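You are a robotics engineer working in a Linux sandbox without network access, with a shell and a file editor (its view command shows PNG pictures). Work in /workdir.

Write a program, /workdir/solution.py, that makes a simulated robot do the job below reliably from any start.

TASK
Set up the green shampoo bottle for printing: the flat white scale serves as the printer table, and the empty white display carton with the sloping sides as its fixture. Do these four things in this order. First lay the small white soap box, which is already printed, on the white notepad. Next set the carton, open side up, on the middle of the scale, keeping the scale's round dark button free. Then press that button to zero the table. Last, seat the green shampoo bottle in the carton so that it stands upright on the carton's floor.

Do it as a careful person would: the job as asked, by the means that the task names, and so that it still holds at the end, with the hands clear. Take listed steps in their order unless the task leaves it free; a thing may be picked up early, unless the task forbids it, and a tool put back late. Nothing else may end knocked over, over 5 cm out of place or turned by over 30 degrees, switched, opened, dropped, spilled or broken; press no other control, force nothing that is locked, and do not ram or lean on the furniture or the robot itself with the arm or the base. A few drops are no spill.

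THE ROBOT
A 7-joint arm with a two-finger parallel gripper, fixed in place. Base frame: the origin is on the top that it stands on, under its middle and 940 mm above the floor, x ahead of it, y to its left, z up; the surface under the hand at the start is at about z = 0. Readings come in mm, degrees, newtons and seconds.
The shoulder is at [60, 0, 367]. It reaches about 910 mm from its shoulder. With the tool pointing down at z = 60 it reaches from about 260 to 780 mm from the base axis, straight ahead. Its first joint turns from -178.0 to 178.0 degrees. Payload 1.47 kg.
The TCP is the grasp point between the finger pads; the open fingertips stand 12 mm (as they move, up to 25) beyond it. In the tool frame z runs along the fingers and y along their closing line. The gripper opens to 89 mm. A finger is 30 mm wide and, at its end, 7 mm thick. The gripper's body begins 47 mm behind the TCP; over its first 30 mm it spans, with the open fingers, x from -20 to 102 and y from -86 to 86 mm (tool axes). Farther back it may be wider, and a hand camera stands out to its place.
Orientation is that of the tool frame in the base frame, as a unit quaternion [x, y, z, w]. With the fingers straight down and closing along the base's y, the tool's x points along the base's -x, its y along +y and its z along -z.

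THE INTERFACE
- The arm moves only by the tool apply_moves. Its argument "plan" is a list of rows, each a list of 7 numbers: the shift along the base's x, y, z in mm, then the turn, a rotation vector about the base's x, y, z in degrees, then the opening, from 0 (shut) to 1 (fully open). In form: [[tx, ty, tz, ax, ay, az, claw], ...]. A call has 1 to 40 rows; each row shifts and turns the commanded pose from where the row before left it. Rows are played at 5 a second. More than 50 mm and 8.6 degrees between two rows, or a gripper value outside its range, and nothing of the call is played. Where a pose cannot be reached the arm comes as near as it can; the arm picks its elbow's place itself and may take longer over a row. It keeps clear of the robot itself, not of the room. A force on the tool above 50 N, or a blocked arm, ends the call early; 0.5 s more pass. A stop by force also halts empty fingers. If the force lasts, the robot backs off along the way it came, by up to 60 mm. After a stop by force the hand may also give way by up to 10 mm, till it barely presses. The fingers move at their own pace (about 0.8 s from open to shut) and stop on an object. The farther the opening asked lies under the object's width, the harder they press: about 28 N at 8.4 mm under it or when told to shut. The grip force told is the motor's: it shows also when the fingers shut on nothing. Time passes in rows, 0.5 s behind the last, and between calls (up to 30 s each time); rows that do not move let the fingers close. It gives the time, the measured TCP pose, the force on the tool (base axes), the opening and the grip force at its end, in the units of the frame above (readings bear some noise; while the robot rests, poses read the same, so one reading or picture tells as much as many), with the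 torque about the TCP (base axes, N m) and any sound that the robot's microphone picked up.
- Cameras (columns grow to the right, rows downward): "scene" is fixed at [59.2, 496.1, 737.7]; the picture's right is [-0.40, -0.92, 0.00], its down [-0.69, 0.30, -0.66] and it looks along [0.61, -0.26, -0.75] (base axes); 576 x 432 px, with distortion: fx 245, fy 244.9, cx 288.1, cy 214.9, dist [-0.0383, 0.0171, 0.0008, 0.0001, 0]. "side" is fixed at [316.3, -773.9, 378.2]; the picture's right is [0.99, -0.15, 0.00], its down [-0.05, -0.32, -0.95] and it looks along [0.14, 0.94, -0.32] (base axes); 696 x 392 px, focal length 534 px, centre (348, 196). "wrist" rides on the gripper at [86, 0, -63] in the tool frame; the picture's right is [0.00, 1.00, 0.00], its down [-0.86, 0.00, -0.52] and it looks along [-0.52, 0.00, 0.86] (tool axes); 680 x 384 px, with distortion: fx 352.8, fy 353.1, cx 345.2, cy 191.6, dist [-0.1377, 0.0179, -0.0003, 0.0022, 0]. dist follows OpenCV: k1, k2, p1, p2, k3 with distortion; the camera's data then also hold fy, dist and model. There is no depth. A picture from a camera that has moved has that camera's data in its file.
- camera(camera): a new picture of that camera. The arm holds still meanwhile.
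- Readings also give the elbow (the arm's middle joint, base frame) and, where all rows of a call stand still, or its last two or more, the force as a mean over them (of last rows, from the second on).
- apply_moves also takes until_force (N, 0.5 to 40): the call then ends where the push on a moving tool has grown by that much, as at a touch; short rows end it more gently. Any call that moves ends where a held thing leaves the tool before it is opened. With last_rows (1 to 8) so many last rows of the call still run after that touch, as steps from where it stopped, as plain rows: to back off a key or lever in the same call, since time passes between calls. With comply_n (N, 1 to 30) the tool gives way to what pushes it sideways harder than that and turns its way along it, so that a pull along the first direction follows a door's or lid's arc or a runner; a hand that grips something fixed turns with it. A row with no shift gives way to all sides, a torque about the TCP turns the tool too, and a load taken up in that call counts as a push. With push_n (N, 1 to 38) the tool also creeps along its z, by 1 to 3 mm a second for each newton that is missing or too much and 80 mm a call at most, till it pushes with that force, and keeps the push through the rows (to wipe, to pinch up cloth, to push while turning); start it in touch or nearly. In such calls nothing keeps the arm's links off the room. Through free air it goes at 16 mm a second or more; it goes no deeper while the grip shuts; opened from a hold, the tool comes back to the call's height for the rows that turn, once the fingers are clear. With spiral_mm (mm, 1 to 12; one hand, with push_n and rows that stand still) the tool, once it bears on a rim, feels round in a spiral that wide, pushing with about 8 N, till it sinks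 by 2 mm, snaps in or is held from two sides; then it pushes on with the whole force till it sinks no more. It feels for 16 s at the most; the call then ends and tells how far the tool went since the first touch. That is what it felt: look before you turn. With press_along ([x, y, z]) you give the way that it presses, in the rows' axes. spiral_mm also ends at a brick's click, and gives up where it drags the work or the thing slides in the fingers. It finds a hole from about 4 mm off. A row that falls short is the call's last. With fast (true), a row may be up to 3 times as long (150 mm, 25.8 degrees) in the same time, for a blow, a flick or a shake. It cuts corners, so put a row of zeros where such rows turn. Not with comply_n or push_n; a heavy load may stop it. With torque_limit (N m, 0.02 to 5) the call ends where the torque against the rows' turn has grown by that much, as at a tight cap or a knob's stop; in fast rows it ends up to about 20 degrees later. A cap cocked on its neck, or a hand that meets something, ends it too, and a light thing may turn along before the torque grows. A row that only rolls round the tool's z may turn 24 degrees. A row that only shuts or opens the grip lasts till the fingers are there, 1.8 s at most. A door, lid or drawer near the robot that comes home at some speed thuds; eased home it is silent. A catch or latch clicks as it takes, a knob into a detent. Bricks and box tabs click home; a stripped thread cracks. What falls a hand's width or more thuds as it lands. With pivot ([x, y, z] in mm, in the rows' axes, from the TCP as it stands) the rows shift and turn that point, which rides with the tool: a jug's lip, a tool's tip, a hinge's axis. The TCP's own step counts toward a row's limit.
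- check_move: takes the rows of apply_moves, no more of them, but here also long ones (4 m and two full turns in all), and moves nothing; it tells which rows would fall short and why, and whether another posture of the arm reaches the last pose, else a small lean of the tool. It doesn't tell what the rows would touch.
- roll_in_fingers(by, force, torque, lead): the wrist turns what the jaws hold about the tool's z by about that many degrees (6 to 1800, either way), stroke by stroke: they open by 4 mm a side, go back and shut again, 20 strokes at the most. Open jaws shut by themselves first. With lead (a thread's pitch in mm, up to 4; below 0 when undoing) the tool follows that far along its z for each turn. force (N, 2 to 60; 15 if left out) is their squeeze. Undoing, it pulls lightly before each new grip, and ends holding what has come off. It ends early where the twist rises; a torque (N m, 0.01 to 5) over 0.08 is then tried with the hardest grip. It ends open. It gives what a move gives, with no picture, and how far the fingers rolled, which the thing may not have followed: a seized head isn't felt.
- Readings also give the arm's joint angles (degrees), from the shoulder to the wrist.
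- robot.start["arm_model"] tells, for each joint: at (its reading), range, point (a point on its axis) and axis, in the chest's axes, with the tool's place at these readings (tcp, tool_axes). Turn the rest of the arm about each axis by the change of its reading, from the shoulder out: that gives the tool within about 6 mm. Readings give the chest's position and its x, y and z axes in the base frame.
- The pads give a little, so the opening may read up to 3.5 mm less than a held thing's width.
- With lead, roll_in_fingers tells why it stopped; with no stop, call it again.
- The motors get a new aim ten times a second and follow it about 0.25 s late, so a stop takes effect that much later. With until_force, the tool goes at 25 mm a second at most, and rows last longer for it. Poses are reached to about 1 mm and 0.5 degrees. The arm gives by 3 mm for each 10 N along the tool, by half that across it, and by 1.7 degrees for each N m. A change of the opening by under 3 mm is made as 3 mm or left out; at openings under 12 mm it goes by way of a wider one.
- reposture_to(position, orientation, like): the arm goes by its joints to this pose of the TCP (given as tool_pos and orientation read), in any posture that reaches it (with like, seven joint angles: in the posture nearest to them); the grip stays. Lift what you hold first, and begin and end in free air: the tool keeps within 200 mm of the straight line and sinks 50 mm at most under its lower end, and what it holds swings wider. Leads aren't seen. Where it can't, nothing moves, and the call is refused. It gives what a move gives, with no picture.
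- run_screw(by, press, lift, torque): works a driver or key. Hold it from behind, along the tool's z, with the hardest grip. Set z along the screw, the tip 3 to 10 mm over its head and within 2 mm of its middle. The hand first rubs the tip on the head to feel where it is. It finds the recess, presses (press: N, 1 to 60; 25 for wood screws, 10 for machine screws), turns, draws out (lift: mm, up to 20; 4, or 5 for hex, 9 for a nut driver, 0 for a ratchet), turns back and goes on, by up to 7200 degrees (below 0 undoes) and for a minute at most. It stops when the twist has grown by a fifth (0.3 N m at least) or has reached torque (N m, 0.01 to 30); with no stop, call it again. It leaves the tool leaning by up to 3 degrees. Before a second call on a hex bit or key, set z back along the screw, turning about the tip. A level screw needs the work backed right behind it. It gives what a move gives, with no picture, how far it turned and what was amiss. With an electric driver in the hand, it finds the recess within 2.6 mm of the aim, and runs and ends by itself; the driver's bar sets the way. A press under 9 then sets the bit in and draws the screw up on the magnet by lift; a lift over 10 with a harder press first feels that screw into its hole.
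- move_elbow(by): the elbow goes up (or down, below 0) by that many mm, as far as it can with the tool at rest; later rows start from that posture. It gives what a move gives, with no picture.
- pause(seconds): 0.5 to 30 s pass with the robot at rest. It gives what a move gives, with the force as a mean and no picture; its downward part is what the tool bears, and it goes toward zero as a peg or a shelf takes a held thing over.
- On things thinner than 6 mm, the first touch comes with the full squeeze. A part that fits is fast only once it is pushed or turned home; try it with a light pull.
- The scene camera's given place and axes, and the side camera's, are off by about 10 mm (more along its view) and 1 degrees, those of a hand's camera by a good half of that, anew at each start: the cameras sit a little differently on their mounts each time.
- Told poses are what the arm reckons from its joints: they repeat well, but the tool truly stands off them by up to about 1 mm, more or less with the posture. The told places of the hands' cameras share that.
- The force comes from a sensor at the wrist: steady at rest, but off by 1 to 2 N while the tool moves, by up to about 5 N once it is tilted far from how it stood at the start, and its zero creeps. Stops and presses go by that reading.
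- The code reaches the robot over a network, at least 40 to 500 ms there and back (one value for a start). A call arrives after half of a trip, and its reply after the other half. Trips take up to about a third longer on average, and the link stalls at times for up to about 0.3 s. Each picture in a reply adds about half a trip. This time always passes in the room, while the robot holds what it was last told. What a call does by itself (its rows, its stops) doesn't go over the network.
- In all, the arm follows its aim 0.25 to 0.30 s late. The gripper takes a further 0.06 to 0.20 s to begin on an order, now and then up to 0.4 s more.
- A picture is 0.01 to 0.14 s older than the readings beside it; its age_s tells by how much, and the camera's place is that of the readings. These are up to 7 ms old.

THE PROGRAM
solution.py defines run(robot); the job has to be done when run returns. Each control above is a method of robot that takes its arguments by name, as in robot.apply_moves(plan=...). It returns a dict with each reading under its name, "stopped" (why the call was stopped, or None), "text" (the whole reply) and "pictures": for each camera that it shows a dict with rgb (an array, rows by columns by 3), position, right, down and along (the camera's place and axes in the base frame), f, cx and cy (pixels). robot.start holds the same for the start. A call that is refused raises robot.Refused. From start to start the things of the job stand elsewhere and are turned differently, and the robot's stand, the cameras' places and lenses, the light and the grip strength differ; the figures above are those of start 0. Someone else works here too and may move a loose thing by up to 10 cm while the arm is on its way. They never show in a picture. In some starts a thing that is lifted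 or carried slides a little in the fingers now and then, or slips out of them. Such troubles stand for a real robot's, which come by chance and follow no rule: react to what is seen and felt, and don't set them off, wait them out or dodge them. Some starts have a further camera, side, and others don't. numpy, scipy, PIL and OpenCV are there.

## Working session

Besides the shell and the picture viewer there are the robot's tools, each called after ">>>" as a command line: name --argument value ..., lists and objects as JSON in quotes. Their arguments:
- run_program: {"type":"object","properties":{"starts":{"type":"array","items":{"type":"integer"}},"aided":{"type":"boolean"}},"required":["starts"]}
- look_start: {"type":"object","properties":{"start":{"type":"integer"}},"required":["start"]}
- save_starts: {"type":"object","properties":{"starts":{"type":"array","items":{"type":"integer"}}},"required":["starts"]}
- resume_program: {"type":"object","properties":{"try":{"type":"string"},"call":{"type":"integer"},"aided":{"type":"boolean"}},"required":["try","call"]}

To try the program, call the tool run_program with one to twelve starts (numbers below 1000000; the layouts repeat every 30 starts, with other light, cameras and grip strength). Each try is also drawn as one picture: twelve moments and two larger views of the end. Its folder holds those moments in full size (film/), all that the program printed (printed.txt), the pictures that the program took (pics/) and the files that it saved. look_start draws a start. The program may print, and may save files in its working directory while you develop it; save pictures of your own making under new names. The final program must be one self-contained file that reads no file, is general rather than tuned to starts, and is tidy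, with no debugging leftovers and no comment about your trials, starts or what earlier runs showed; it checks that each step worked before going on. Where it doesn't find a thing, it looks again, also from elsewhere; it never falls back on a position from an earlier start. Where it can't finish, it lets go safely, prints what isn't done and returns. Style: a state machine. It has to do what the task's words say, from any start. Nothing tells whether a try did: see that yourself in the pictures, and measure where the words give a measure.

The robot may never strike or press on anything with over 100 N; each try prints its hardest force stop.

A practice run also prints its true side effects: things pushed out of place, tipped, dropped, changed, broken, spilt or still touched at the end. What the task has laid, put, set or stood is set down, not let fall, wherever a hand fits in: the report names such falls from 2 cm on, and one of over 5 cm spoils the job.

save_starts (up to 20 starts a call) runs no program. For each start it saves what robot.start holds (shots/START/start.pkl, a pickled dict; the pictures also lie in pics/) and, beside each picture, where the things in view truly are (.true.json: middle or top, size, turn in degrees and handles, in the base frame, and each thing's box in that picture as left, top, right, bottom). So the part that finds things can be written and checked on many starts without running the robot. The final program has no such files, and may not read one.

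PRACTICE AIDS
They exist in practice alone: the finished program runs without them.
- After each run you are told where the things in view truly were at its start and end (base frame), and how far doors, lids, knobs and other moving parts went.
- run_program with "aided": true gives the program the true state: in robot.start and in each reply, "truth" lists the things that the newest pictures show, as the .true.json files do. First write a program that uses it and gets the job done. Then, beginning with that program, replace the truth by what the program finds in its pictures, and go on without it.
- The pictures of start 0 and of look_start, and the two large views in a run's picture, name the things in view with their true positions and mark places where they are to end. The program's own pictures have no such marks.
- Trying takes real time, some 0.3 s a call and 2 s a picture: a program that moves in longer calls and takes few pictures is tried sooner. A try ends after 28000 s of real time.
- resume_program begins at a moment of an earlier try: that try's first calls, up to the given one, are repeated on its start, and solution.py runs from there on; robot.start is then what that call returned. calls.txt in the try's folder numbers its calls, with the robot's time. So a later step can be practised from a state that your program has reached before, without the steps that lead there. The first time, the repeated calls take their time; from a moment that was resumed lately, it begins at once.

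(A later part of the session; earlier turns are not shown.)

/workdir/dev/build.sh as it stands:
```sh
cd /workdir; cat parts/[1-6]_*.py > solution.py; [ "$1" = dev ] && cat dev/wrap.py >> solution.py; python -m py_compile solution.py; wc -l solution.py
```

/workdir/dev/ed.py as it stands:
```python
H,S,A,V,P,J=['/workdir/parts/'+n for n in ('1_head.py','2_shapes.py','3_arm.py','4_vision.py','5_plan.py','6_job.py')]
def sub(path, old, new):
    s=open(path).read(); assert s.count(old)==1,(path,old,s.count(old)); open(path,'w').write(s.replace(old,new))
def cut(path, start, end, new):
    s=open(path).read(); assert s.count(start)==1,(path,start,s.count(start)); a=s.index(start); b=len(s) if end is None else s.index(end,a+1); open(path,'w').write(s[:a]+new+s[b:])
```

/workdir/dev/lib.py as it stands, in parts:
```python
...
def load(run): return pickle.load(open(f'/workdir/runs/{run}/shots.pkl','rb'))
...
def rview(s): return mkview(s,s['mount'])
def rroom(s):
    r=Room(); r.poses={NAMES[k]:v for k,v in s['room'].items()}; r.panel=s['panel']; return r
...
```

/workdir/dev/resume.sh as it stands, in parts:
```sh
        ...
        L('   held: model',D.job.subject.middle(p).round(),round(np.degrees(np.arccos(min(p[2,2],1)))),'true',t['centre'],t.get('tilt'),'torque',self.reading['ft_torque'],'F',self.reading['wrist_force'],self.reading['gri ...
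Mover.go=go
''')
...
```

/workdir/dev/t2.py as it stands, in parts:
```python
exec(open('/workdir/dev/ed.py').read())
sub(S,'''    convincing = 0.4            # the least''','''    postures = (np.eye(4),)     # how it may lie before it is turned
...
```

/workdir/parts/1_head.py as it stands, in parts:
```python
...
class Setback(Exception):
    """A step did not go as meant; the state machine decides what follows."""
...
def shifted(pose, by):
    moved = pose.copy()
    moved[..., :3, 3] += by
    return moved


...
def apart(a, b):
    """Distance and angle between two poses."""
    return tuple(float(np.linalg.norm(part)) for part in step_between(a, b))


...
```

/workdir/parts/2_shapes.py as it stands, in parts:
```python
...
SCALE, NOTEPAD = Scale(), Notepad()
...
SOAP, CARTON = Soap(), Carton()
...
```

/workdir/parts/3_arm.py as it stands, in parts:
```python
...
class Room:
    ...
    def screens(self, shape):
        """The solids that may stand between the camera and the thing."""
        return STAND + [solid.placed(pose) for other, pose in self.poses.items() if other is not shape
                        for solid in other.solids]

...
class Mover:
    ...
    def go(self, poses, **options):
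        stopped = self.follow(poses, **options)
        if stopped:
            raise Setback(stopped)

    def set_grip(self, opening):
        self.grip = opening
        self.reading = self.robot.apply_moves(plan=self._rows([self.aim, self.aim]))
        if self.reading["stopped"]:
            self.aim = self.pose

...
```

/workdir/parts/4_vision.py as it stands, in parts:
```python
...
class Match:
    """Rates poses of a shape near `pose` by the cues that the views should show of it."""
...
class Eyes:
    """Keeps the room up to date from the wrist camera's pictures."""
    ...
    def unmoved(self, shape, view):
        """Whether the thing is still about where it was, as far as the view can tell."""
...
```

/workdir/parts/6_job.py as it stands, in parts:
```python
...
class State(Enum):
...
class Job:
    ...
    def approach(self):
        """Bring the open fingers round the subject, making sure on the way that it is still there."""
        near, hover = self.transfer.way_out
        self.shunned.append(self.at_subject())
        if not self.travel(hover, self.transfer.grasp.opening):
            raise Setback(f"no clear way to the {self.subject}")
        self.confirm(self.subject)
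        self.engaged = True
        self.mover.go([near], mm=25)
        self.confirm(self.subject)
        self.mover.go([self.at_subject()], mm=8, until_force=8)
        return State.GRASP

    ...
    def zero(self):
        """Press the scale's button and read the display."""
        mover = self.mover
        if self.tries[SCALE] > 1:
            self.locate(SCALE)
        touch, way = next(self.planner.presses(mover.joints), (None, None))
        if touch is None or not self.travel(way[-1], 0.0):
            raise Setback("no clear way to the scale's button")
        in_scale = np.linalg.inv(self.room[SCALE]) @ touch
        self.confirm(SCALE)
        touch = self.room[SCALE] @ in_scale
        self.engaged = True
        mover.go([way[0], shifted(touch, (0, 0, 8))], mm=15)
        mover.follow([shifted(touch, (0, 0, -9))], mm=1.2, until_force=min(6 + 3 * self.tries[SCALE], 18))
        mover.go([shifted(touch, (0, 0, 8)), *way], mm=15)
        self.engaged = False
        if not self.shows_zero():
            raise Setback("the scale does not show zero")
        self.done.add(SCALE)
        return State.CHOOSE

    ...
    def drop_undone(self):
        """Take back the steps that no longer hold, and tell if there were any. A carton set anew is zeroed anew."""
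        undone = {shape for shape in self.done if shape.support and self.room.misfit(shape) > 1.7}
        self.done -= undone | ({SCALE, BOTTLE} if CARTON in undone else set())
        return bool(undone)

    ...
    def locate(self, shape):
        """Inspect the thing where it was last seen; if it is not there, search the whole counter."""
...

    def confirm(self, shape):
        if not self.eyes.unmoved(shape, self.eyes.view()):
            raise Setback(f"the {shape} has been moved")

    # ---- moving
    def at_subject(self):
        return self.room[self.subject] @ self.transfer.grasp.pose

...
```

View /workdir/dev/m1.png

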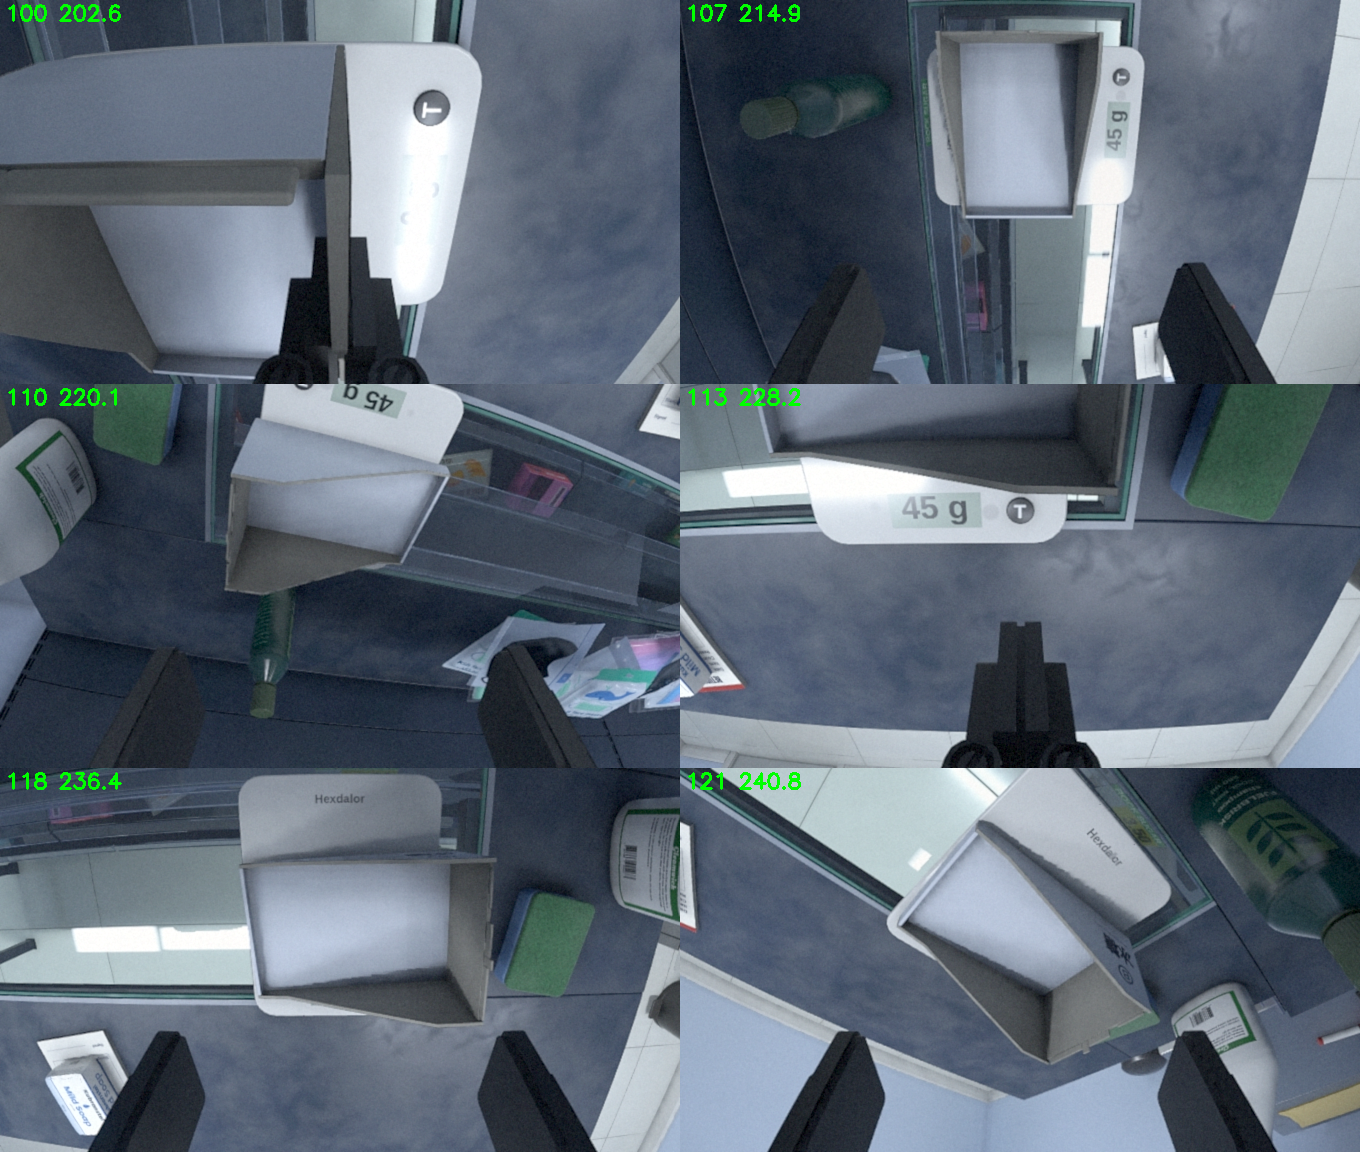

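```bash
cd /workdir && cat > solution.py <<'EOF'
def run(robot):
    def tell(r, tag):
        p = robot.camera(camera="wrist")
        t = [(x["centre"], x.get("yaw")) for x in p["truth"] if x["name"] == "display carton" and "centre" in x]
        print(tag, r["time"], r["tool_pos"], r["wrist_force"], bool(r["stopped"]), t[:1])
    tell(robot.start, "start")
    for i in range(7):
        r = robot.apply_moves(plan=[[0, 0, -5, 0, 0, 0, 0]] * 3, until_force=4)
        tell(r, i)
        if r["stopped"]:
            break
EOF
grep -h -B3 "\[truth\]" runs/*/dev.txt | grep -A0 -B3 "\[truth\]" | awk '/APPROACH|PLAN|ZERO|SURVEY|CHECK|CARRY|REVIEW|SET_DOWN/{s=$2} /truth/{print s}' | sort | uniq -c; python - <<'EOF'
import glob
for f in sorted(glob.glob('/workdir/runs/*/dev.txt')):
    st='';n=0
    for l in open(f):
        w=l.split()
        if len(w)>1 and w[1].isupper() and w[1].isalpha() or 'SET_DOWN' in l: st=' '.join(w[1:3]); n=0
        if ' find ' in l: n+=1
        if '[truth]' in l and st.split()[0] in('PLAN','APPROACH','ZERO','SURVEY','REVIEW'): print(f[14:-8],st,n,l.strip()[:130])
EOF
```

```text
      8 APPROACH
    113 CARRY
    102 CHECK
     15 PLAN
007_start7 PLAN soap 0 187.1    [truth] soap box [259.0, 189.0, 51.0] 77.0 -> [450.0, 247.0, 35.0] 0.0 tilt 0
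008_start8 APPROACH soap 1 149.5    [truth] soap box [550.0, 98.0, 35.0] 0.0 -> [530.0, 49.0, 35.0] 0.0 tilt 0
009_start2 APPROACH soap 1 116.9    [truth] soap box [450.0, 148.0, 35.0] 0.0 -> [431.0, 82.0, 35.0] 4.0 tilt 0
010_start13 APPROACH soap 1 118.7    [truth] soap box [400.0, 198.0, 35.0] 0.0 -> [364.0, 162.0, 35.0] -4.0 tilt 0
010_start13 PLAN carton 0 222.7    [truth] carton [366.0, 447.0, 48.0] -77.0 -> [365.0, 341.0, 48.0] -70.0 tilt 0
010_start13 PLAN carton 0 222.7    [truth] scale [400.0, 180.0, 9.0] 0.0 -> [406.0, 160.0, 9.0] 7.0 tilt 0
010_start13 PLAN shampoo 0 374.0    [truth] shampoo bottle [562.0, 526.0, 91.0] 58.0 -> [558.0, 525.0, 91.0] 62.0 tilt 0
010_start14 APPROACH carton 1 165.7    [truth] carton [296.0, 457.0, 48.0] -48.0 -> [364.0, 447.0, 48.0] -49.0 tilt 0
012_start19 APPROACH soap 1 104.1    [truth] soap box [494.0, -143.0, 35.0] -45.0 -> [454.0, -188.0, 35.0] -43.0 tilt 0
013_start33 APPROACH soap 1 113.7    [truth] soap box [450.0, 148.0, 35.0] 0.0 -> [417.0, 100.0, 35.0] 5.0 tilt 0
013_start38 APPROACH soap 1 116.3    [truth] soap box [550.0, 98.0, 35.0] 0.0 -> [517.0, 57.0, 35.0] -2.0 tilt 0
014_start62 PLAN soap 0 118.5    [truth] soap box [450.0, 148.0, 35.0] 0.0 -> [424.0, 147.0, 35.0] 0.0 tilt 0
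014_start62 PLAN shampoo 0 281.6    [truth] carton [448.0, 148.0, 66.0] 90.0 -> [397.0, 140.0, 66.0] 93.0 tilt 0
014_start62 PLAN shampoo 0 281.6    [truth] shampoo bottle [568.0, 355.0, 91.0] -1.0 -> [591.0, 84.0, 22.0] -9.0 tilt 90
014_start63 PLAN shampoo 0 353.9    [truth] carton [449.0, 147.0, 66.0] 90.0 -> [390.0, 105.0, 66.0] 94.0 tilt 0
014_start63 PLAN shampoo 0 353.9    [truth] shampoo bottle [429.0, 489.0, 91.0] 23.0 -> [665.0, 248.0, 22.0] 107.0 tilt 90
014_start67 APPROACH soap 1 126.4    [truth] soap box [450.0, 248.0, 35.0] 0.0 -> [427.0, 173.0, 35.0] -2.0 tilt 0
014_start67 PLAN carton 0 249.1    [truth] carton [405.0, 470.0, 48.0] 169.0 -> [361.0, 295.0, 65.0] 121.0 tilt 8
014_start67 PLAN shampoo 0 374.2    [truth] carton [449.0, 246.0, 66.0] 90.0 -> [433.0, 244.0, 65.0] 91.0 tilt 0
014_start67 PLAN shampoo 0 374.2    [truth] shampoo bottle [521.0, 528.0, 91.0] 84.0 -> [435.0, 274.0, 67.0] 78.0 tilt 76
014_start68 PLAN soap 0 139.7    [truth] soap box [550.0, 98.0, 35.0] 0.0 -> [382.0, -81.0, 17.0] -44.0 tilt 0
014_start68 PLAN shampoo 0 315.0    [truth] carton [551.0, 95.0, 66.0] 90.0 -> [515.0, 96.0, 66.0] 87.0 tilt 0
014_start68 PLAN shampoo 0 315.0    [truth] shampoo bottle [644.0, 425.0, 91.0] -26.0 -> [681.0, 6.0, 22.0] -173.0 tilt 90
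```

>>> resume_program --try "027_start486257" --call 113 --aided true

```text
start 486257: the program ran to its end; ended at 235 s after 7 calls; force stops 0; side effects: sugar tray is still touched; picture: runs/029_start486257/film.png
truly, at the start (base frame, mm): soap box middle [529.0, -390.0, 35.0], turned -45.0 degrees; returns pad middle [141.0, -341.0, 3.0], turned 147.0 degrees; display carton middle [604.0, -103.0, 48.0], turned -157.0 degrees; kitchen scale pan top [529.0, -390.0, 18.0], turned -45.0 degrees; kitchen scale tare button middle [494.0, -503.0, 19.0], slid to -0.0 (shut 0.0, open 2.0); shampoo bottle middle [670.0, -301.0, 91.0], turned -139.0 degrees; display carton top [604.0, -103.0, 3.0], turned -157.0 degrees; black cloth mask pack middle [394.0, 52.0, 27.0], turned 54.0 degrees; pink and green mask pack middle [428.0, 82.0, 22.0], turned 151.0 degrees; kids mask pack middle [435.0, 42.0, 6.0], turned 121.0 degrees; kids mask pack middle [339.0, 201.0, 45.0], turned 71.0 degrees; kids mask pack middle [292.0, 220.0, 67.0], turned 142.0 degrees; kids mask pack middle [306.0, 243.0, 57.0], turned 134.0 degrees; black cloth mask pack middle [295.0, 205.0, 31.0], turned 103.0 degrees; kids mask pack middle [333.0, 247.0, 21.0], turned 55.0 degrees; kids mask pack middle [241.0, 298.0, 35.0], turned 173.0 degrees
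truly, at the end (base frame, mm): soap box middle [138.0, -343.0, 23.0], turned -124.0 degrees; returns pad middle [141.0, -342.0, 3.0], turned 147.0 degrees; display carton middle [506.0, -411.0, 66.0], turned -135.0 degrees; kitchen scale pan top [529.0, -390.0, 18.0], turned -45.0 degrees; kitchen scale tare button middle [494.0, -503.0, 19.0], slid to -0.0 (shut 0.0, open 2.0); shampoo bottle middle [670.0, -301.0, 91.0], turned -139.0 degrees; display carton top [506.0, -411.0, 21.0], turned -135.0 degrees; kitchen scale middle [516.0, -403.0, 9.0], turned -45.0 degrees; sponge middle [630.0, -565.0, 16.0]; spray bottle middle [757.0, -572.0, 135.0], turned 55.0 degrees; spray bottle trigger middle [736.0, -602.0, 225.0], turned to -0.0 degrees (shut 0.0, open 20.0)
truly, parts that move: kitchen scale tare button slides from 0 (shut) to 2 (open) mm: -0 at the start, -0 to -0 on the way, -0 at the end; spray bottle trigger turns from 0 (shut) to 20 (open) degrees: -0 at the start, -0 to -0 on the way, -0 at the end
start 228.2 [494.4, -502.3, 170.8] [0.1, 0.2, 0.0] False [([527.0, -389.0, 66.0], -135.0)]
0 230.4 [494.0, -502.4, 155.8] [0.2, 0.2, 0.0] False [([506.0, -411.0, 66.0], -135.0)]
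1 232.3 [494.5, -502.7, 140.8] [0.3, -0.3, 0.1] False [([506.0, -411.0, 66.0], -135.0)]
2 234.2 [494.0, -502.1, 134.9] [0.2, -0.2, 0.3] True [([506.0, -411.0, 66.0], -135.0)]
```

```bash
cd /workdir && cat > /tmp/e.py <<'EOF'
exec(open('/workdir/dev/ed.py').read())
sub(A,'''    def set_grip(self, opening):''','''    def ease(self, poses):
        """Go slowly and stop at a touch: down among the things, one of them may have been moved into the way."""
        self.go(poses, mm=5, until_force=6)

    def set_grip(self, opening):''')
sub(J,'''        self.mover.go([near], mm=25)
        self.confirm(self.subject)
        self.mover.go([self.at_subject()], mm=8, until_force=8)
''','''        self.mover.ease([near])
        self.confirm(self.subject)
        self.mover.ease([self.at_subject()])
''')
sub(J,'''        if self.tries[SCALE] > 1:
            self.locate(SCALE)
''','''        if self.tries[SCALE] > 1:
            self.locate(SCALE)
            self.locate(CARTON)
        if self.drop_undone():
            return State.CHOOSE
''')
sub(J,'''        self.confirm(SCALE)
        touch = self.room[SCALE] @ in_scale
        self.engaged = True
        mover.go([way[0], shifted(touch, (0, 0, 8))], mm=15)
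''','''        self.confirm(SCALE, CARTON)
        touch = self.room[SCALE] @ in_scale
        self.engaged = True
        mover.ease([way[0], shifted(touch, (0, 0, 8))])
''')
sub(J,'''    def confirm(self, shape):
        if not self.eyes.unmoved(shape, self.eyes.view()):
            raise Setback(f"the {shape} has been moved")
''','''    def confirm(self, *shapes):
        view = self.eyes.view()
        for shape in shapes:
            if not self.eyes.unmoved(shape, view):
                raise Setback(f"the {shape} has been moved")
''')
EOF
python /tmp/e.py
cat > dev/s5.py <<'EOF'
exec(open('/workdir/dev/lib.py').read())
from multiprocessing import Pool
def one(run):
    out=[]
    for s in load(run):
        if s['tag']=='zero scale' and s['read']['opening']<5:
            room=rroom(s); v=rview(s); ey=Eyes(None,room,np.array([60.,0,0])); was=room[CARTON]
            cov=Match(CARTON,was,[v],room.screens(CARTON)).cover
            r=ey.unmoved(CARTON,v); out.append(f'{r}/{cov:.2f}/{apart(was,room[CARTON])[0]:.0f}'); break
    return out
if __name__=='__main__':
    runs=[os.path.basename(os.path.dirname(f)) for f in sorted(glob.glob('/workdir/runs/*/shots.pkl')) if os.path.basename(os.path.dirname(f))[:3] in sys.argv[1].split(',')]
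    with Pool(2) as p: print(' '.join(sum(p.map(one,runs),[])))
EOF
python dev/s5.py 008,009,010,011,012,013,014,018,028
cat > solution.py <<'EOF'
def run(robot):
    for f in (6, 10, 14):
        r = robot.apply_moves(plan=[[0, 0, -5, 0, 0, 0, 0]] * 16, until_force=f)
        print(f, r["time"], r["tool_pos"], r["wrist_force"], r["text"][:200])
        r = robot.apply_moves(plan=[[0, 0, 15, 0, 0, 0, 0]] * 2)
        break
EOF
```

```text
True/0.60/0 True/0.58/2 True/0.60/1 True/0.66/1 True/0.59/0 True/0.41/0 True/0.41/0 True/0.42/0 True/0.40/0 True/0.56/1 True/0.61/1 True/0.43/0 True/0.65/1 True/0.60/1 True/0.67/2 True/0.62/1 True/0.61/1 True/0.61/1 True/0.61/1 True/0.62/0 True/0.40/0 True/0.61/1 True/0.63/1 True/0.62/2 True/0.40/0 True/0.38/0 True/0.58/1 True/0.62/0 True/0.38/0 True/0.43/0
```

>>> resume_program --try "027_start486257" --call 113

```text
start 486257: the program ran to its end; ended at 233 s after 2 calls; force stops 0; side effects: none; picture: runs/030_start486257/film.png
truly, at the start (base frame, mm): soap box middle [529.0, -390.0, 35.0], turned -45.0 degrees; returns pad middle [141.0, -341.0, 3.0], turned 147.0 degrees; display carton middle [604.0, -103.0, 48.0], turned -157.0 degrees; kitchen scale pan top [529.0, -390.0, 18.0], turned -45.0 degrees; kitchen scale tare button middle [494.0, -503.0, 19.0], slid to -0.0 (shut 0.0, open 2.0); shampoo bottle middle [670.0, -301.0, 91.0], turned -139.0 degrees; display carton top [604.0, -103.0, 3.0], turned -157.0 degrees; black cloth mask pack middle [394.0, 52.0, 27.0], turned 54.0 degrees; pink and green mask pack middle [428.0, 82.0, 22.0], turned 151.0 degrees; kids mask pack middle [435.0, 42.0, 6.0], turned 121.0 degrees; kids mask pack middle [339.0, 201.0, 45.0], turned 71.0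 degrees; kids mask pack middle [292.0, 220.0, 67.0], turned 142.0 degrees; kids mask pack middle [306.0, 243.0, 57.0], turned 134.0 degrees; black cloth mask pack middle [295.0, 205.0, 31.0], turned 103.0 degrees; kids mask pack middle [333.0, 247.0, 21.0], turned 55.0 degrees; kids mask pack middle [241.0, 298.0, 35.0], turned 173.0 degrees
truly, at the end (base frame, mm): soap box middle [138.0, -343.0, 23.0], turned -124.0 degrees; returns pad middle [141.0, -342.0, 3.0], turned 147.0 degrees; display carton middle [506.0, -412.0, 66.0], turned -135.0 degrees; kitchen scale pan top [529.0, -390.0, 18.0], turned -45.0 degrees; kitchen scale tare button middle [494.0, -503.0, 19.0], slid to -0.0 (shut 0.0, open 2.0); shampoo bottle middle [670.0, -301.0, 91.0], turned -139.0 degrees; display carton top [506.0, -412.0, 21.0], turned -135.0 degrees; kitchen scale middle [516.0, -403.0, 9.0], turned -45.0 degrees; sponge middle [630.0, -565.0, 16.0]; spray bottle trigger middle [736.0, -602.0, 225.0], turned to -0.0 degrees (shut 0.0, open 20.0); spray bottle middle [757.0, -572.0, 135.0], turned 55.0 degrees
truly, parts that move: kitchen scale tare button slides from 0 (shut) to 2 (open) mm: -0 at the start, -0 to -0 on the way, -0 at the end; spray bottle trigger turns from 0 (shut) to 20 (open) degrees: -0 at the start, -0 to -0 on the way, -0 at the end
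6 231.2 [494.5, -502.8, 134.6] [0.1, -0.2, 0.7] time: 231.2
tool_pos: [494.5, -502.8, 134.6]
orientation: [0.923, 0.385, 0.0, 0.001]
wrist_force: [0.1, -0.2, 0.7]
ft_torque: [0.1, 0.04, 0.01]
opening: 0.0
gripper_force: 21.0
joint angles: [-57.4, 5
```

```bash
cd /workdir && bash dev/resume.sh 028_start486257 30 && sed -i 's/self.done={SOAP,CARTON,SCALE}; self.placed={SOAP,CARTON}; self.bottles_place=.*/self.done={SOAP,CARTON}; self.placed={SOAP,CARTON}/; s/^Mover.go=go$//' solution.py && python -m py_compile solution.py
```

```text
1820 solution.py
```

>>> resume_program --try "027_start486257" --call 113 --aided true

```text
start 486257: the program ran to its end; ended at 449 s after 121 calls; force stops 0; side effects: none; picture: runs/031_start486257/film.png
truly, at the start (base frame, mm): soap box middle [529.0, -390.0, 35.0], turned -45.0 degrees; returns pad middle [141.0, -341.0, 3.0], turned 147.0 degrees; display carton middle [604.0, -103.0, 48.0], turned -157.0 degrees; kitchen scale pan top [529.0, -390.0, 18.0], turned -45.0 degrees; kitchen scale tare button middle [494.0, -503.0, 19.0], slid to -0.0 (shut 0.0, open 2.0); shampoo bottle middle [670.0, -301.0, 91.0], turned -139.0 degrees; display carton top [604.0, -103.0, 3.0], turned -157.0 degrees; black cloth mask pack middle [394.0, 52.0, 27.0], turned 54.0 degrees; pink and green mask pack middle [428.0, 82.0, 22.0], turned 151.0 degrees; kids mask pack middle [435.0, 42.0, 6.0], turned 121.0 degrees; kids mask pack middle [339.0, 201.0, 45.0], turned 71.0 degrees; kids mask pack middle [292.0, 220.0, 67.0], turned 142.0 degrees; kids mask pack middle [306.0, 243.0, 57.0], turned 134.0 degrees; black cloth mask pack middle [295.0, 205.0, 31.0], turned 103.0 degrees; kids mask pack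 middle [333.0, 247.0, 21.0], turned 55.0 degrees; kids mask pack middle [241.0, 298.0, 35.0], turned 173.0 degrees
truly, at the end (base frame, mm): soap box middle [138.0, -343.0, 23.0], turned -124.0 degrees; returns pad middle [141.0, -342.0, 3.0], turned 147.0 degrees; display carton middle [528.0, -389.0, 65.0], turned -135.0 degrees; kitchen scale pan top [529.0, -390.0, 18.0], turned -45.0 degrees; kitchen scale tare button middle [494.0, -503.0, 19.0], slid to -0.0 (shut 0.0, open 2.0); shampoo bottle middle [525.0, -390.0, 112.0], turned -173.0 degrees; display carton top [528.0, -389.0, 21.0], turned -135.0 degrees
truly, parts that move: kitchen scale tare button slides from 0 (shut) to 2 (open) mm: -0 at the start, -0 to 2 on the way, -0 at the end; spray bottle trigger turns from 0 (shut) to 20 (open) degrees: -0 at the start, -0 to -0 on the way, -0 at the end
ZERO: stopped in row 10: the force on the tool changed by as much as was asked; the commanded pose now lies on the row's line, as far along as the tool got
Done.
```

```bash
cd /workdir && cut -c1-170 runs/031_start486257/dev.txt | head -60
```

```text
 228.2 ZERO scale
 230.7    find scale #0 n1 True m 0.56 cov 0.59 at [ 514 -403    0] err [-2  0  0] 0
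 230.7    find carton #0 n1 False m 0.32 cov 0.43 at [ 527 -392   18] err [ 0 -3  0] 0
 235.1    stop: touch dz 81.1 F [0.4, 0.1, 1.0] open 0.0
 235.1 !! SETBACK Setback stopped in row 10: touch
 235.1 RECOVER scale
 237.6 ZERO scale
 239.8    [truth] carton [527.0, -389.0, 66.0] -135.0 -> [506.0, -411.0, 66.0] -135.0 tilt 0
 239.8    find scale #1 n1 False m 0.33 cov 0.64 at [ 515 -403    0] err [-1  0  0] 0
 244.2    find scale #2 n2 False m 0.28 cov 0.92 at [ 515 -403    0] err [-1  0  0] 0
 250.6    find scale #3 n2 True m 0.49 cov 1.00 at [ 515 -403    0] err [-1  0  0] 0
 250.6    find carton #3 n2 True m 0.50 cov 1.00 at [ 504 -409   18] err [-2  2  0] 1
 254.7    find carton #4 n1 True m 0.48 cov 0.82 at [ 505 -410   18] err [-1  1  0] 1
 259.0    find carton #5 n2 True m 0.47 cov 1.00 at [ 506 -410   18] err [0 1 0] 0
 259.0 PLAN carton
 262.6    find scale #6 n1 False m 0.51 cov 0.28 at [ 515 -403    0] err [-1  0  0] 0
 266.7    find scale #7 n2 True m 0.62 cov 0.96 at [ 515 -402    0] err [-1  1  0] 0
 270.3    find carton #8 n1 True m 0.54 cov 0.90 at [ 505 -409   18] err [-1  2  0] 1
 277.1    reposture [ -40.   19.   -0.   96.    0.   65. -145.]
 277.1    find carton #9 n2 True m 0.52 cov 1.00 at [ 505 -409   18] err [-1  2  0] 1
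 277.1 APPROACH carton
 283.0    find carton #10 n1 True m 0.47 cov 0.85 at [ 507 -411   18] err [1 0 0] 0
 288.8    find carton #11 n1 True m 0.46 cov 0.78 at [ 505 -413   18] err [-1 -2  0] 0
 293.5 GRASP carton
 295.4    grip 0.0 -> 2.8
 295.4 CARRY carton
 295.4    way True [43, 52, 52, 52, 52, 52, 52, 52, 52, 52, 43] grasp [-0. 90. 87.] tilt 0 J [-39.  63.  -8.  58.   7.  60. -91.]
 300.1    [truth] carton [506.0, -411.0, 66.0] -135.0 -> [528.0, -389.0, 90.0] -135.0 tilt 0
 300.1    find scale #12 n1 False m 0.05 cov 0.09 at [ 515 -402    0] err [-1  1  0] 0
 300.1 SET_DOWN carton
 305.9    stop: touch dz 23.2 F [-0.1, -0.2, 0.7] open 2.8
 307.5    grip 27.0 -> 26.8
 310.1 CHECK carton
 313.0    [truth] carton [528.0, -389.0, 90.0] -135.0 -> [528.0, -389.0, 66.0] -135.0 tilt 0
 313.0    find carton #13 n1 True m 0.57 cov 0.90 at [ 526 -387   18] err [-2  2  0] 1
 317.0    find carton #14 n2 True m 0.53 cov 1.00 at [ 526 -388   18] err [-2  1  0] 1
 317.0    find scale #14 n2 True m 0.62 cov 1.00 at [ 515 -402    0] err [-1  1  0] 0
 317.0 ZERO scale
 322.1    find scale #15 n1 True m 0.62 cov 0.71 at [ 515 -402    0] err [-1  1  0] 0
 326.6    find scale #16 n2 True m 0.60 cov 0.99 at [ 515 -402    0] err [-1  1  0] 1
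 330.6    find carton #17 n1 True m 0.52 cov 0.90 at [ 527 -386   18] err [-1  3  0] 1
 335.2    find carton #18 n2 True m 0.50 cov 1.00 at [ 528 -389   18] err [0 0 0] 1
 340.3    find scale #19 n1 True m 0.54 cov 0.60 at [ 515 -402    0] err [-1  1  0] 0
 340.3    find carton #19 n1 False m 0.44 cov 0.41 at [ 528 -389   18] err [0 0 0] 1
 355.2 PLAN shampoo bottle
 359.0    find carton #21 n1 True m 0.53 cov 0.90 at [ 526 -387   18] err [-2  2  0] 0
 364.0    find carton #22 n2 True m 0.51 cov 1.00 at [ 526 -388   18] err [-2  1  0] 1
 368.7    find shampoo bottle #23 n1 True m 0.80 cov 1.00 at [ 669 -300    0] err [-1  1  0] 
 374.6    find shampoo bottle #24 n2 True m 0.74 cov 1.00 at [ 669 -300    0] err [-1  0  0] 
 374.6 APPROACH shampoo bottle
 381.7    find shampoo bottle #25 n1 True m 0.69 cov 1.00 at [ 669 -301    0] err [-1  0  0] 
 387.2    find shampoo bottle #26 n1 True m 0.64 cov 1.00 at [ 668 -301    0] err [-2  0  0] 
 391.4 GRASP shampoo bottle
 393.1    grip 0.0 -> 23.6
 393.1 CARRY shampoo bottle
 393.1    way True [44, 44, 44, 44, 44, 44, 62, 71, 89, 89, 66] grasp [ -0.  -0. 176.] tilt 0 J [ -30.   52.    6.   65.   -5.   64. -121.]
 401.9    [truth] shampoo bottle [670.0, -301.0, 91.0] -139.0 -> [525.0, -389.0, 157.0] -173.0 tilt 0
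 401.9    find carton #27 n1 True m 0.53 cov 0.59 at [ 526 -387   18] err [-2  2  0] 0
 401.9 SET_DOWN shampoo bottle
 408.3    stop: touch dz 24.5 F [0.4, -0.1, -1.5] open 23.2
```

```bash
cd /workdir && cat > /tmp/e.py <<'EOF'
exec(open('/workdir/dev/ed.py').read())
sub(J,'''            self.locate(SCALE)
            self.locate(CARTON)
''','''            self.locate(CARTON)
            self.locate(SCALE)
''')
EOF
python /tmp/e.py; bash dev/build.sh && awk 'length>120{print FILENAME": "FNR}' solution.py; cp solution.py dev/solution_032.py
```

```text
1753 solution.py
```

>>> run_program --starts '[427152,164916,168007,269499]'

```text
start 427152: the program ran to its end; ended at 293 s after 166 calls; force stops 0; side effects: none; picture: runs/032_start427152/film.png
truly, at the start (base frame, mm): soap box middle [450.0, 198.0, 35.0], turned 0.0 degrees; returns pad middle [266.0, 217.0, 3.0], turned -101.0 degrees; display carton middle [288.0, 444.0, 48.0], turned -108.0 degrees; kitchen scale pan top [450.0, 198.0, 18.0], turned 0.0 degrees; kitchen scale tare button middle [505.0, 94.0, 19.0], slid to -0.0 (shut 0.0, open 2.0); shampoo bottle middle [554.0, 360.0, 91.0], turned 46.0 degrees; display carton top [288.0, 444.0, 3.0], turned -108.0 degrees; black cloth mask pack middle [42.0, 416.0, 27.0], turned 99.0 degrees; pink and green mask pack middle [45.0, 460.0, 22.0], turned -164.0 degrees; kids mask pack middle [78.0, 437.0, 6.0], turned 166.0 degrees; kids mask pack middle [-102.0, 482.0, 45.0], turned 116.0 degrees; kids mask pack middle [-149.0, 462.0, 67.0], turned -173.0 degrees; black cloth mask pack middle [-136.0, 453.0, 31.0], turned 148.0 degrees; kids mask pack middle [-156.0, 488.0, 57.0], turned 179.0 degrees
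truly, at the end (base frame, mm): soap box middle [266.0, 217.0, 23.0], turned -10.0 degrees; returns pad middle [266.0, 217.0, 3.0], turned -101.0 degrees; display carton middle [448.0, 198.0, 65.0], turned 90.0 degrees; kitchen scale pan top [450.0, 198.0, 18.0], turned 0.0 degrees; kitchen scale tare button middle [505.0, 94.0, 19.0], slid to -0.0 (shut 0.0, open 2.0); shampoo bottle middle [448.0, 196.0, 112.0], turned 1.0 degrees; display carton top [448.0, 198.0, 21.0], turned 90.0 degrees; spray bottle trigger middle [746.0, 194.0, 225.0], turned to -0.0 degrees (shut 0.0, open 20.0)
truly, parts that move: kitchen scale tare button slides from 0 (shut) to 2 (open) mm: -0 at the start, -0 to 1.6 on the way, -0 at the end; spray bottle trigger turns from 0 (shut) to 20 (open) degrees: -0 at the start, -0 to -0 on the way, -0 at the end
Done.

start 164916: the program ran to its end; ended at 371 s after 183 calls; force stops 0; side effects: none; picture: runs/032_start164916/film.png
truly, at the start (base frame, mm): soap box middle [317.0, 34.0, 35.0], turned -45.0 degrees; returns pad middle [66.0, 289.0, 3.0], turned 64.0 degrees; display carton middle [467.0, 216.0, 48.0], turned 84.0 degrees; kitchen scale pan top [317.0, 34.0, 18.0], turned -45.0 degrees; kitchen scale tare button middle [282.0, -78.0, 19.0], slid to -0.0 (shut 0.0, open 2.0); shampoo bottle middle [741.0, 135.0, 91.0], turned 130.0 degrees; display carton top [467.0, 216.0, 3.0], turned 84.0 degrees; black cloth mask pack middle [182.0, 476.0, 27.0], turned 54.0 degrees; pink and green mask pack middle [216.0, 506.0, 22.0], turned 151.0 degrees; kids mask pack middle [223.0, 466.0, 6.0], turned 121.0 degrees; kids mask pack middle [127.0, 625.0, 45.0], turned 71.0 degrees; kids mask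 pack middle [80.0, 644.0, 67.0], turned 142.0 degrees; black cloth mask pack middle [83.0, 629.0, 31.0], turned 103.0 degrees; kids mask pack middle [93.0, 667.0, 57.0], turned 134.0 degrees; kids mask pack middle [121.0, 671.0, 21.0], turned 55.0 degrees
truly, at the end (base frame, mm): soap box middle [66.0, 289.0, 23.0], turned 64.0 degrees; returns pad middle [66.0, 289.0, 3.0], turned 64.0 degrees; display carton middle [315.0, 39.0, 65.0], turned 46.0 degrees; kitchen scale pan top [317.0, 34.0, 18.0], turned -45.0 degrees; kitchen scale tare button middle [282.0, -78.0, 19.0], slid to -0.0 (shut 0.0, open 2.0); shampoo bottle middle [317.0, 39.0, 112.0], turned -169.0 degrees; display carton top [315.0, 39.0, 21.0], turned 46.0 degrees
truly, parts that move: kitchen scale tare button slides from 0 (shut) to 2 (open) mm: -0 at the start, -0 to 1.9 on the way, -0 at the end; spray bottle trigger turns from 0 (shut) to 20 (open) degrees: -0 at the start, -0 to -0 on the way, -0 at the end; barcode scanner trigger turns from 0 (shut) to 12 (open) degrees: -0 at the start, -0 to -0 on the way, -0 at the end
APPROACH: the soap box has been moved
Done.

start 168007: the program ran to its end; ended at 292 s after 166 calls; force stops 0; side effects: none; picture: runs/032_start168007/film.png
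truly, at the start (base frame, mm): soap box middle [450.0, 248.0, 35.0], turned 0.0 degrees; returns pad middle [259.0, 191.0, 3.0], turned -13.0 degrees; display carton middle [405.0, 470.0, 48.0], turned 169.0 degrees; kitchen scale pan top [450.0, 248.0, 18.0], turned 0.0 degrees; kitchen scale tare button middle [505.0, 144.0, 19.0], slid to -0.0 (shut 0.0, open 2.0); shampoo bottle middle [521.0, 528.0, 91.0], turned 84.0 degrees; display carton top [405.0, 470.0, 3.0], turned 169.0 degrees; kitchen scale middle [450.0, 230.0, 9.0], turned 0.0 degrees; black cloth mask pack middle [42.0, 466.0, 27.0], turned 99.0 degrees; kids mask pack middle [78.0, 487.0, 6.0], turned 166.0 degrees; pink and green mask pack middle [45.0, 510.0, 22.0], turned -164.0 degrees
truly, at the end (base frame, mm): soap box middle [258.0, 193.0, 23.0], turned 77.0 degrees; returns pad middle [259.0, 191.0, 3.0], turned -13.0 degrees; display carton middle [446.0, 248.0, 65.0], turned 90.0 degrees; kitchen scale pan top [450.0, 248.0, 18.0], turned 0.0 degrees; kitchen scale tare button middle [505.0, 144.0, 19.0], slid to -0.0 (shut 0.0, open 2.0); shampoo bottle middle [446.0, 247.0, 112.0], turned 57.0 degrees; display carton top [446.0, 248.0, 21.0], turned 90.0 degrees
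truly, parts that move: kitchen scale tare button slides from 0 (shut) to 2 (open) mm: -0 at the start, -0 to 1.6 on the way, -0 at the end; spray bottle trigger turns from 0 (shut) to 20 (open) degrees: -0 at the start, -0 to -0 on the way, -0 at the end
Done.

start 269499: the program ran to its end; ended at 345 s after 171 calls; force stops 0; side effects: none; picture: runs/032_start269499/film.png
truly, at the start (base frame, mm): soap box middle [550.0, 98.0, 35.0], turned 0.0 degrees; returns pad middle [286.0, -140.0, 3.0], turned 0.0 degrees; display carton middle [393.0, 319.0, 48.0], turned 81.0 degrees; kitchen scale pan top [550.0, 98.0, 18.0], turned 0.0 degrees; kitchen scale tare button middle [605.0, -6.0, 19.0], slid to -0.0 (shut 0.0, open 2.0); shampoo bottle middle [758.0, 255.0, 91.0], turned -101.0 degrees; kitchen scale middle [550.0, 80.0, 9.0], turned 0.0 degrees; sponge middle [745.0, 45.0, 16.0]; spray bottle trigger middle [846.0, 94.0, 225.0], turned to -0.0 degrees (shut 0.0, open 20.0); spray bottle middle [840.0, 130.0, 135.0], turned 100.0 degrees
truly, at the end (base frame, mm): soap box middle [287.0, -140.0, 23.0], turned -90.0 degrees; returns pad middle [286.0, -140.0, 3.0], turned 0.0 degrees; display carton middle [550.0, 96.0, 65.0], turned 90.0 degrees; kitchen scale pan top [550.0, 98.0, 18.0], turned 0.0 degrees; kitchen scale tare button middle [605.0, -6.0, 19.0], slid to -0.0 (shut 0.0, open 2.0); shampoo bottle middle [550.0, 95.0, 112.0], turned -146.0 degrees; display carton top [550.0, 96.0, 21.0], turned 90.0 degrees
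truly, parts that move: kitchen scale tare button slides from 0 (shut) to 2 (open) mm: -0 at the start, -0 to 1.6 on the way, -0 at the end; spray bottle trigger turns from 0 (shut) to 20 (open) degrees: -0 at the start, -0 to -0 on the way, -0 at the end; barcode scanner trigger turns from 0 (shut) to 12 (open) degrees: -0 at the start, -0 to -0 on the way, -0 at the end
Done.
```

>>> run_program --starts '[843581,504827,844793,527484]'

```text
start 843581: the program ran to its end; ended at 322 s after 172 calls; force stops 0; side effects: none; picture: runs/033_start843581/film.png
truly, at the start (base frame, mm): soap box middle [500.0, 148.0, 35.0], turned 0.0 degrees; returns pad middle [299.0, -85.0, 3.0], turned -61.0 degrees; display carton middle [398.0, 409.0, 48.0], turned 71.0 degrees; kitchen scale pan top [500.0, 148.0, 18.0], turned 0.0 degrees; kitchen scale tare button middle [555.0, 44.0, 19.0], slid to -0.0 (shut 0.0, open 2.0); shampoo bottle middle [736.0, 420.0, 91.0], turned -119.0 degrees; display carton top [398.0, 409.0, 3.0], turned 71.0 degrees; black cloth mask pack middle [92.0, 366.0, 27.0], turned 99.0 degrees; kids mask pack middle [128.0, 387.0, 6.0], turned 166.0 degrees; kitchen scale middle [500.0, 130.0, 9.0], turned 0.0 degrees; pink and green mask pack middle [95.0, 410.0, 22.0], turned -164.0 degrees; kids mask pack middle [-52.0, 432.0, 45.0], turned 116.0 degrees
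truly, at the end (base frame, mm): soap box middle [298.0, -87.0, 23.0], turned 28.0 degrees; returns pad middle [299.0, -85.0, 3.0], turned -61.0 degrees; display carton middle [500.0, 148.0, 65.0], turned 90.0 degrees; kitchen scale tare button middle [555.0, 44.0, 19.0], slid to -0.0 (shut 0.0, open 2.0); shampoo bottle middle [500.0, 146.0, 112.0], turned -179.0 degrees; spray bottle trigger middle [796.0, 144.0, 225.0], turned to -0.0 degrees (shut 0.0, open 20.0)
truly, parts that move: kitchen scale tare button slides from 0 (shut) to 2 (open) mm: -0 at the start, -0 to 1.5 on the way, -0 at the end; spray bottle trigger turns from 0 (shut) to 20 (open) degrees: -0 at the start, -0 to -0 on the way, -0 at the end; barcode scanner trigger turns from 0 (shut) to 12 (open) degrees: -0 at the start, -0 to -0 on the way, -0 at the end
Done.

start 504827: the program ran to its end; ended at 315 s after 165 calls; force stops 0; side effects: none; picture: runs/033_start504827/film.png
truly, at the start (base frame, mm): soap box middle [529.0, -390.0, 35.0], turned -45.0 degrees; returns pad middle [141.0, -341.0, 3.0], turned 147.0 degrees; display carton middle [604.0, -103.0, 48.0], turned -157.0 degrees; kitchen scale pan top [529.0, -390.0, 18.0], turned -45.0 degrees; kitchen scale tare button middle [494.0, -503.0, 19.0], slid to -0.0 (shut 0.0, open 2.0); shampoo bottle middle [670.0, -301.0, 91.0], turned -139.0 degrees
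truly, at the end (base frame, mm): soap box middle [140.0, -343.0, 23.0], turned -123.0 degrees; returns pad middle [141.0, -342.0, 3.0], turned 147.0 degrees; display carton middle [527.0, -389.0, 65.0], turned -135.0 degrees; kitchen scale pan top [529.0, -390.0, 18.0], turned -45.0 degrees; kitchen scale tare button middle [494.0, -503.0, 19.0], slid to -0.0 (shut 0.0, open 2.0); shampoo bottle middle [526.0, -389.0, 112.0], turned -169.0 degrees; display carton top [527.0, -389.0, 21.0], turned -135.0 degrees
truly, parts that move: kitchen scale tare button slides from 0 (shut) to 2 (open) mm: -0 at the start, -0 to 1.4 on the way, -0 at the end; spray bottle trigger turns from 0 (shut) to 20 (open) degrees: -0 at the start, -0 to -0 on the way, -0 at the end
Done.

start 844793: the program ran to its end; ended at 357 s after 164 calls; force stops 0; side effects: none; picture: runs/033_start844793/film.png
truly, at the start (base frame, mm): soap box middle [500.0, 248.0, 35.0], turned 0.0 degrees; returns pad middle [267.0, 195.0, 3.0], turned 64.0 degrees; display carton middle [314.0, 532.0, 48.0], turned 174.0 degrees; kitchen scale pan top [500.0, 248.0, 18.0], turned 0.0 degrees; kitchen scale tare button middle [555.0, 144.0, 19.0], slid to -0.0 (shut 0.0, open 2.0); shampoo bottle middle [613.0, 478.0, 91.0], turned 139.0 degrees; display carton top [314.0, 532.0, 3.0], turned 174.0 degrees; kitchen scale middle [500.0, 230.0, 9.0], turned 0.0 degrees; sponge middle [695.0, 195.0, 16.0]; spray bottle trigger middle [796.0, 244.0, 225.0], turned to -0.0 degrees (shut 0.0, open 20.0)
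truly, at the end (base frame, mm): soap box middle [267.0, 195.0, 23.0], turned -26.0 degrees; returns pad middle [267.0, 195.0, 3.0], turned 64.0 degrees; display carton middle [498.0, 250.0, 65.0], turned 90.0 degrees; kitchen scale pan top [500.0, 248.0, 18.0], turned 0.0 degrees; kitchen scale tare button middle [555.0, 144.0, 19.0], slid to -0.0 (shut 0.0, open 2.0); shampoo bottle middle [499.0, 250.0, 112.0], turned 80.0 degrees; display carton top [498.0, 250.0, 21.0], turned 90.0 degrees
truly, parts that move: kitchen scale tare button slides from 0 (shut) to 2 (open) mm: -0 at the start, -0 to 1.6 on the way, -0 at the end; spray bottle trigger turns from 0 (shut) to 20 (open) degrees: -0 at the start, -0 to -0 on the way, -0 at the end
Done.

start 527484: the program ran to its end; ended at 322 s after 169 calls; force stops 0; side effects: none; picture: runs/033_start527484/film.png
truly, at the start (base frame, mm): soap box middle [500.0, 148.0, 35.0], turned 0.0 degrees; returns pad middle [253.0, -108.0, 3.0], turned 178.0 degrees; display carton middle [373.0, 361.0, 48.0], turned -79.0 degrees; kitchen scale pan top [500.0, 148.0, 18.0], turned 0.0 degrees; kitchen scale tare button middle [555.0, 44.0, 19.0], slid to -0.0 (shut 0.0, open 2.0); shampoo bottle middle [731.0, 450.0, 91.0], turned 102.0 degrees; display carton top [373.0, 361.0, 3.0], turned -79.0 degrees; kitchen scale middle [500.0, 130.0, 9.0], turned 0.0 degrees; black cloth mask pack middle [92.0, 366.0, 27.0], turned 99.0 degrees; kids mask pack middle [128.0, 387.0, 6.0], turned 166.0 degrees; pink and green mask pack middle [95.0, 410.0, 22.0], turned -164.0 degrees
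truly, at the end (base frame, mm): soap box middle [251.0, -109.0, 23.0], turned -92.0 degrees; returns pad middle [253.0, -108.0, 3.0], turned 178.0 degrees; display carton middle [496.0, 147.0, 65.0], turned 90.0 degrees; kitchen scale pan top [500.0, 148.0, 18.0], turned 0.0 degrees; kitchen scale tare button middle [555.0, 44.0, 19.0], slid to -0.0 (shut 0.0, open 2.0); shampoo bottle middle [496.0, 145.0, 112.0], turned 43.0 degrees; display carton top [496.0, 147.0, 21.0], turned 90.0 degrees; spray bottle trigger middle [796.0, 144.0, 225.0], turned to -0.0 degrees (shut 0.0, open 20.0)
truly, parts that move: kitchen scale tare button slides from 0 (shut) to 2 (open) mm: -0 at the start, -0 to 1.6 on the way, -0 at the end; spray bottle trigger turns from 0 (shut) to 20 (open) degrees: -0 at the start, -0 to -0 on the way, -0 at the end
Done.
```

```bash
cd /workdir && sed -n '100,135p' runs/033_start504827/calls.txt | tr '\n' ';'; python - <<'EOF'
import json,glob
r='/workdir/runs/033_start504827/'
cams=[l.split()[:2] for l in open(r+'calls.txt') if 'camera' in l]
pics=sorted(glob.glob(r+'pics/*_wrist.png'))[1:]
for (n,t),p in zip(cams,pics):
    if 95<int(n)<135: print(n,t,json.load(open(p[:-3]+'json'))['position'])
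EOF
```

```text
100 195.8 s camera;101 198.4 s apply_moves;102 200.9 s apply_moves;103 202.3 s apply_moves;104 204.7 s apply_moves;105 205.4 s check_move;106 206.9 s apply_moves;107 207.0 s camera;108 208.5 s check_move;109 211.8 s apply_moves;110 211.9 s camera;111 214.4 s check_move;112 220.1 s apply_moves;113 220.2 s camera;114 227.4 s apply_moves;115 231.3 s apply_moves;116 234.0 s apply_moves;117 234.1 s camera;118 235.0 s check_move;119 236.9 s apply_moves;120 237.1 s camera;121 238.7 s check_move;122 241.0 s apply_moves;123 241.1 s camera;124 243.1 s check_move;125 245.1 s apply_moves;126 245.3 s camera;127 246.6 s check_move;128 250.1 s apply_moves;129 250.2 s camera;130 253.6 s check_move;131 254.9 s apply_moves;132 255.1 s camera;133 259.8 s apply_moves;134 259.9 s camera;135 263.4 s apply_moves;100 195.8 [564.2, -512.2, 185.8]
107 207.0 [573.6, -438.7, 389.0]
110 211.9 [421.6, -569.7, 323.5]
113 220.2 [553.1, -443.0, 234.6]
117 234.1 [553.1, -443.2, 233.0]
120 237.1 [558.7, -335.9, 387.5]
123 241.1 [406.6, -458.2, 365.2]
126 245.3 [573.1, -399.9, 389.9]
129 250.2 [603.6, -187.7, 392.6]
132 255.1 [624.7, -228.0, 364.1]
134 259.9 [625.3, -228.0, 287.6]
```

```bash
cd /workdir && cat > solution.py <<'EOF'
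def run(robot):
    def tell(r, tag):
        p = robot.camera(camera="wrist")
        t = [{k: v for k, v in x.items() if k not in ("name", "box")} for x in p["truth"] if "button" in x["name"]]
        print(tag, r["tool_pos"], r["wrist_force"], t[0] if tag == "start" else {k: v for k, v in t[0].items() if "slid" in k or "open" in k or k == "at" or "joint" in k} if t else None)
    tell(robot.start, "start")
    r = robot.apply_moves(plan=[[0, 0, -1, 0, 0, 0, 0]] * 6 + [[0] * 7] * 2)
    tell(r, "a")
    for i in range(9):
        r = robot.apply_moves(plan=[[0, 0, -1, 0, 0, 0, 0]] + [[0] * 7] * 2)
        tell(r, i)
        if abs(r["wrist_force"][2]) > 18:
            break
    robot.apply_moves(plan=[[0, 0, 10, 0, 0, 0, 0]] * 3)
EOF
```

```text
(no output)
```

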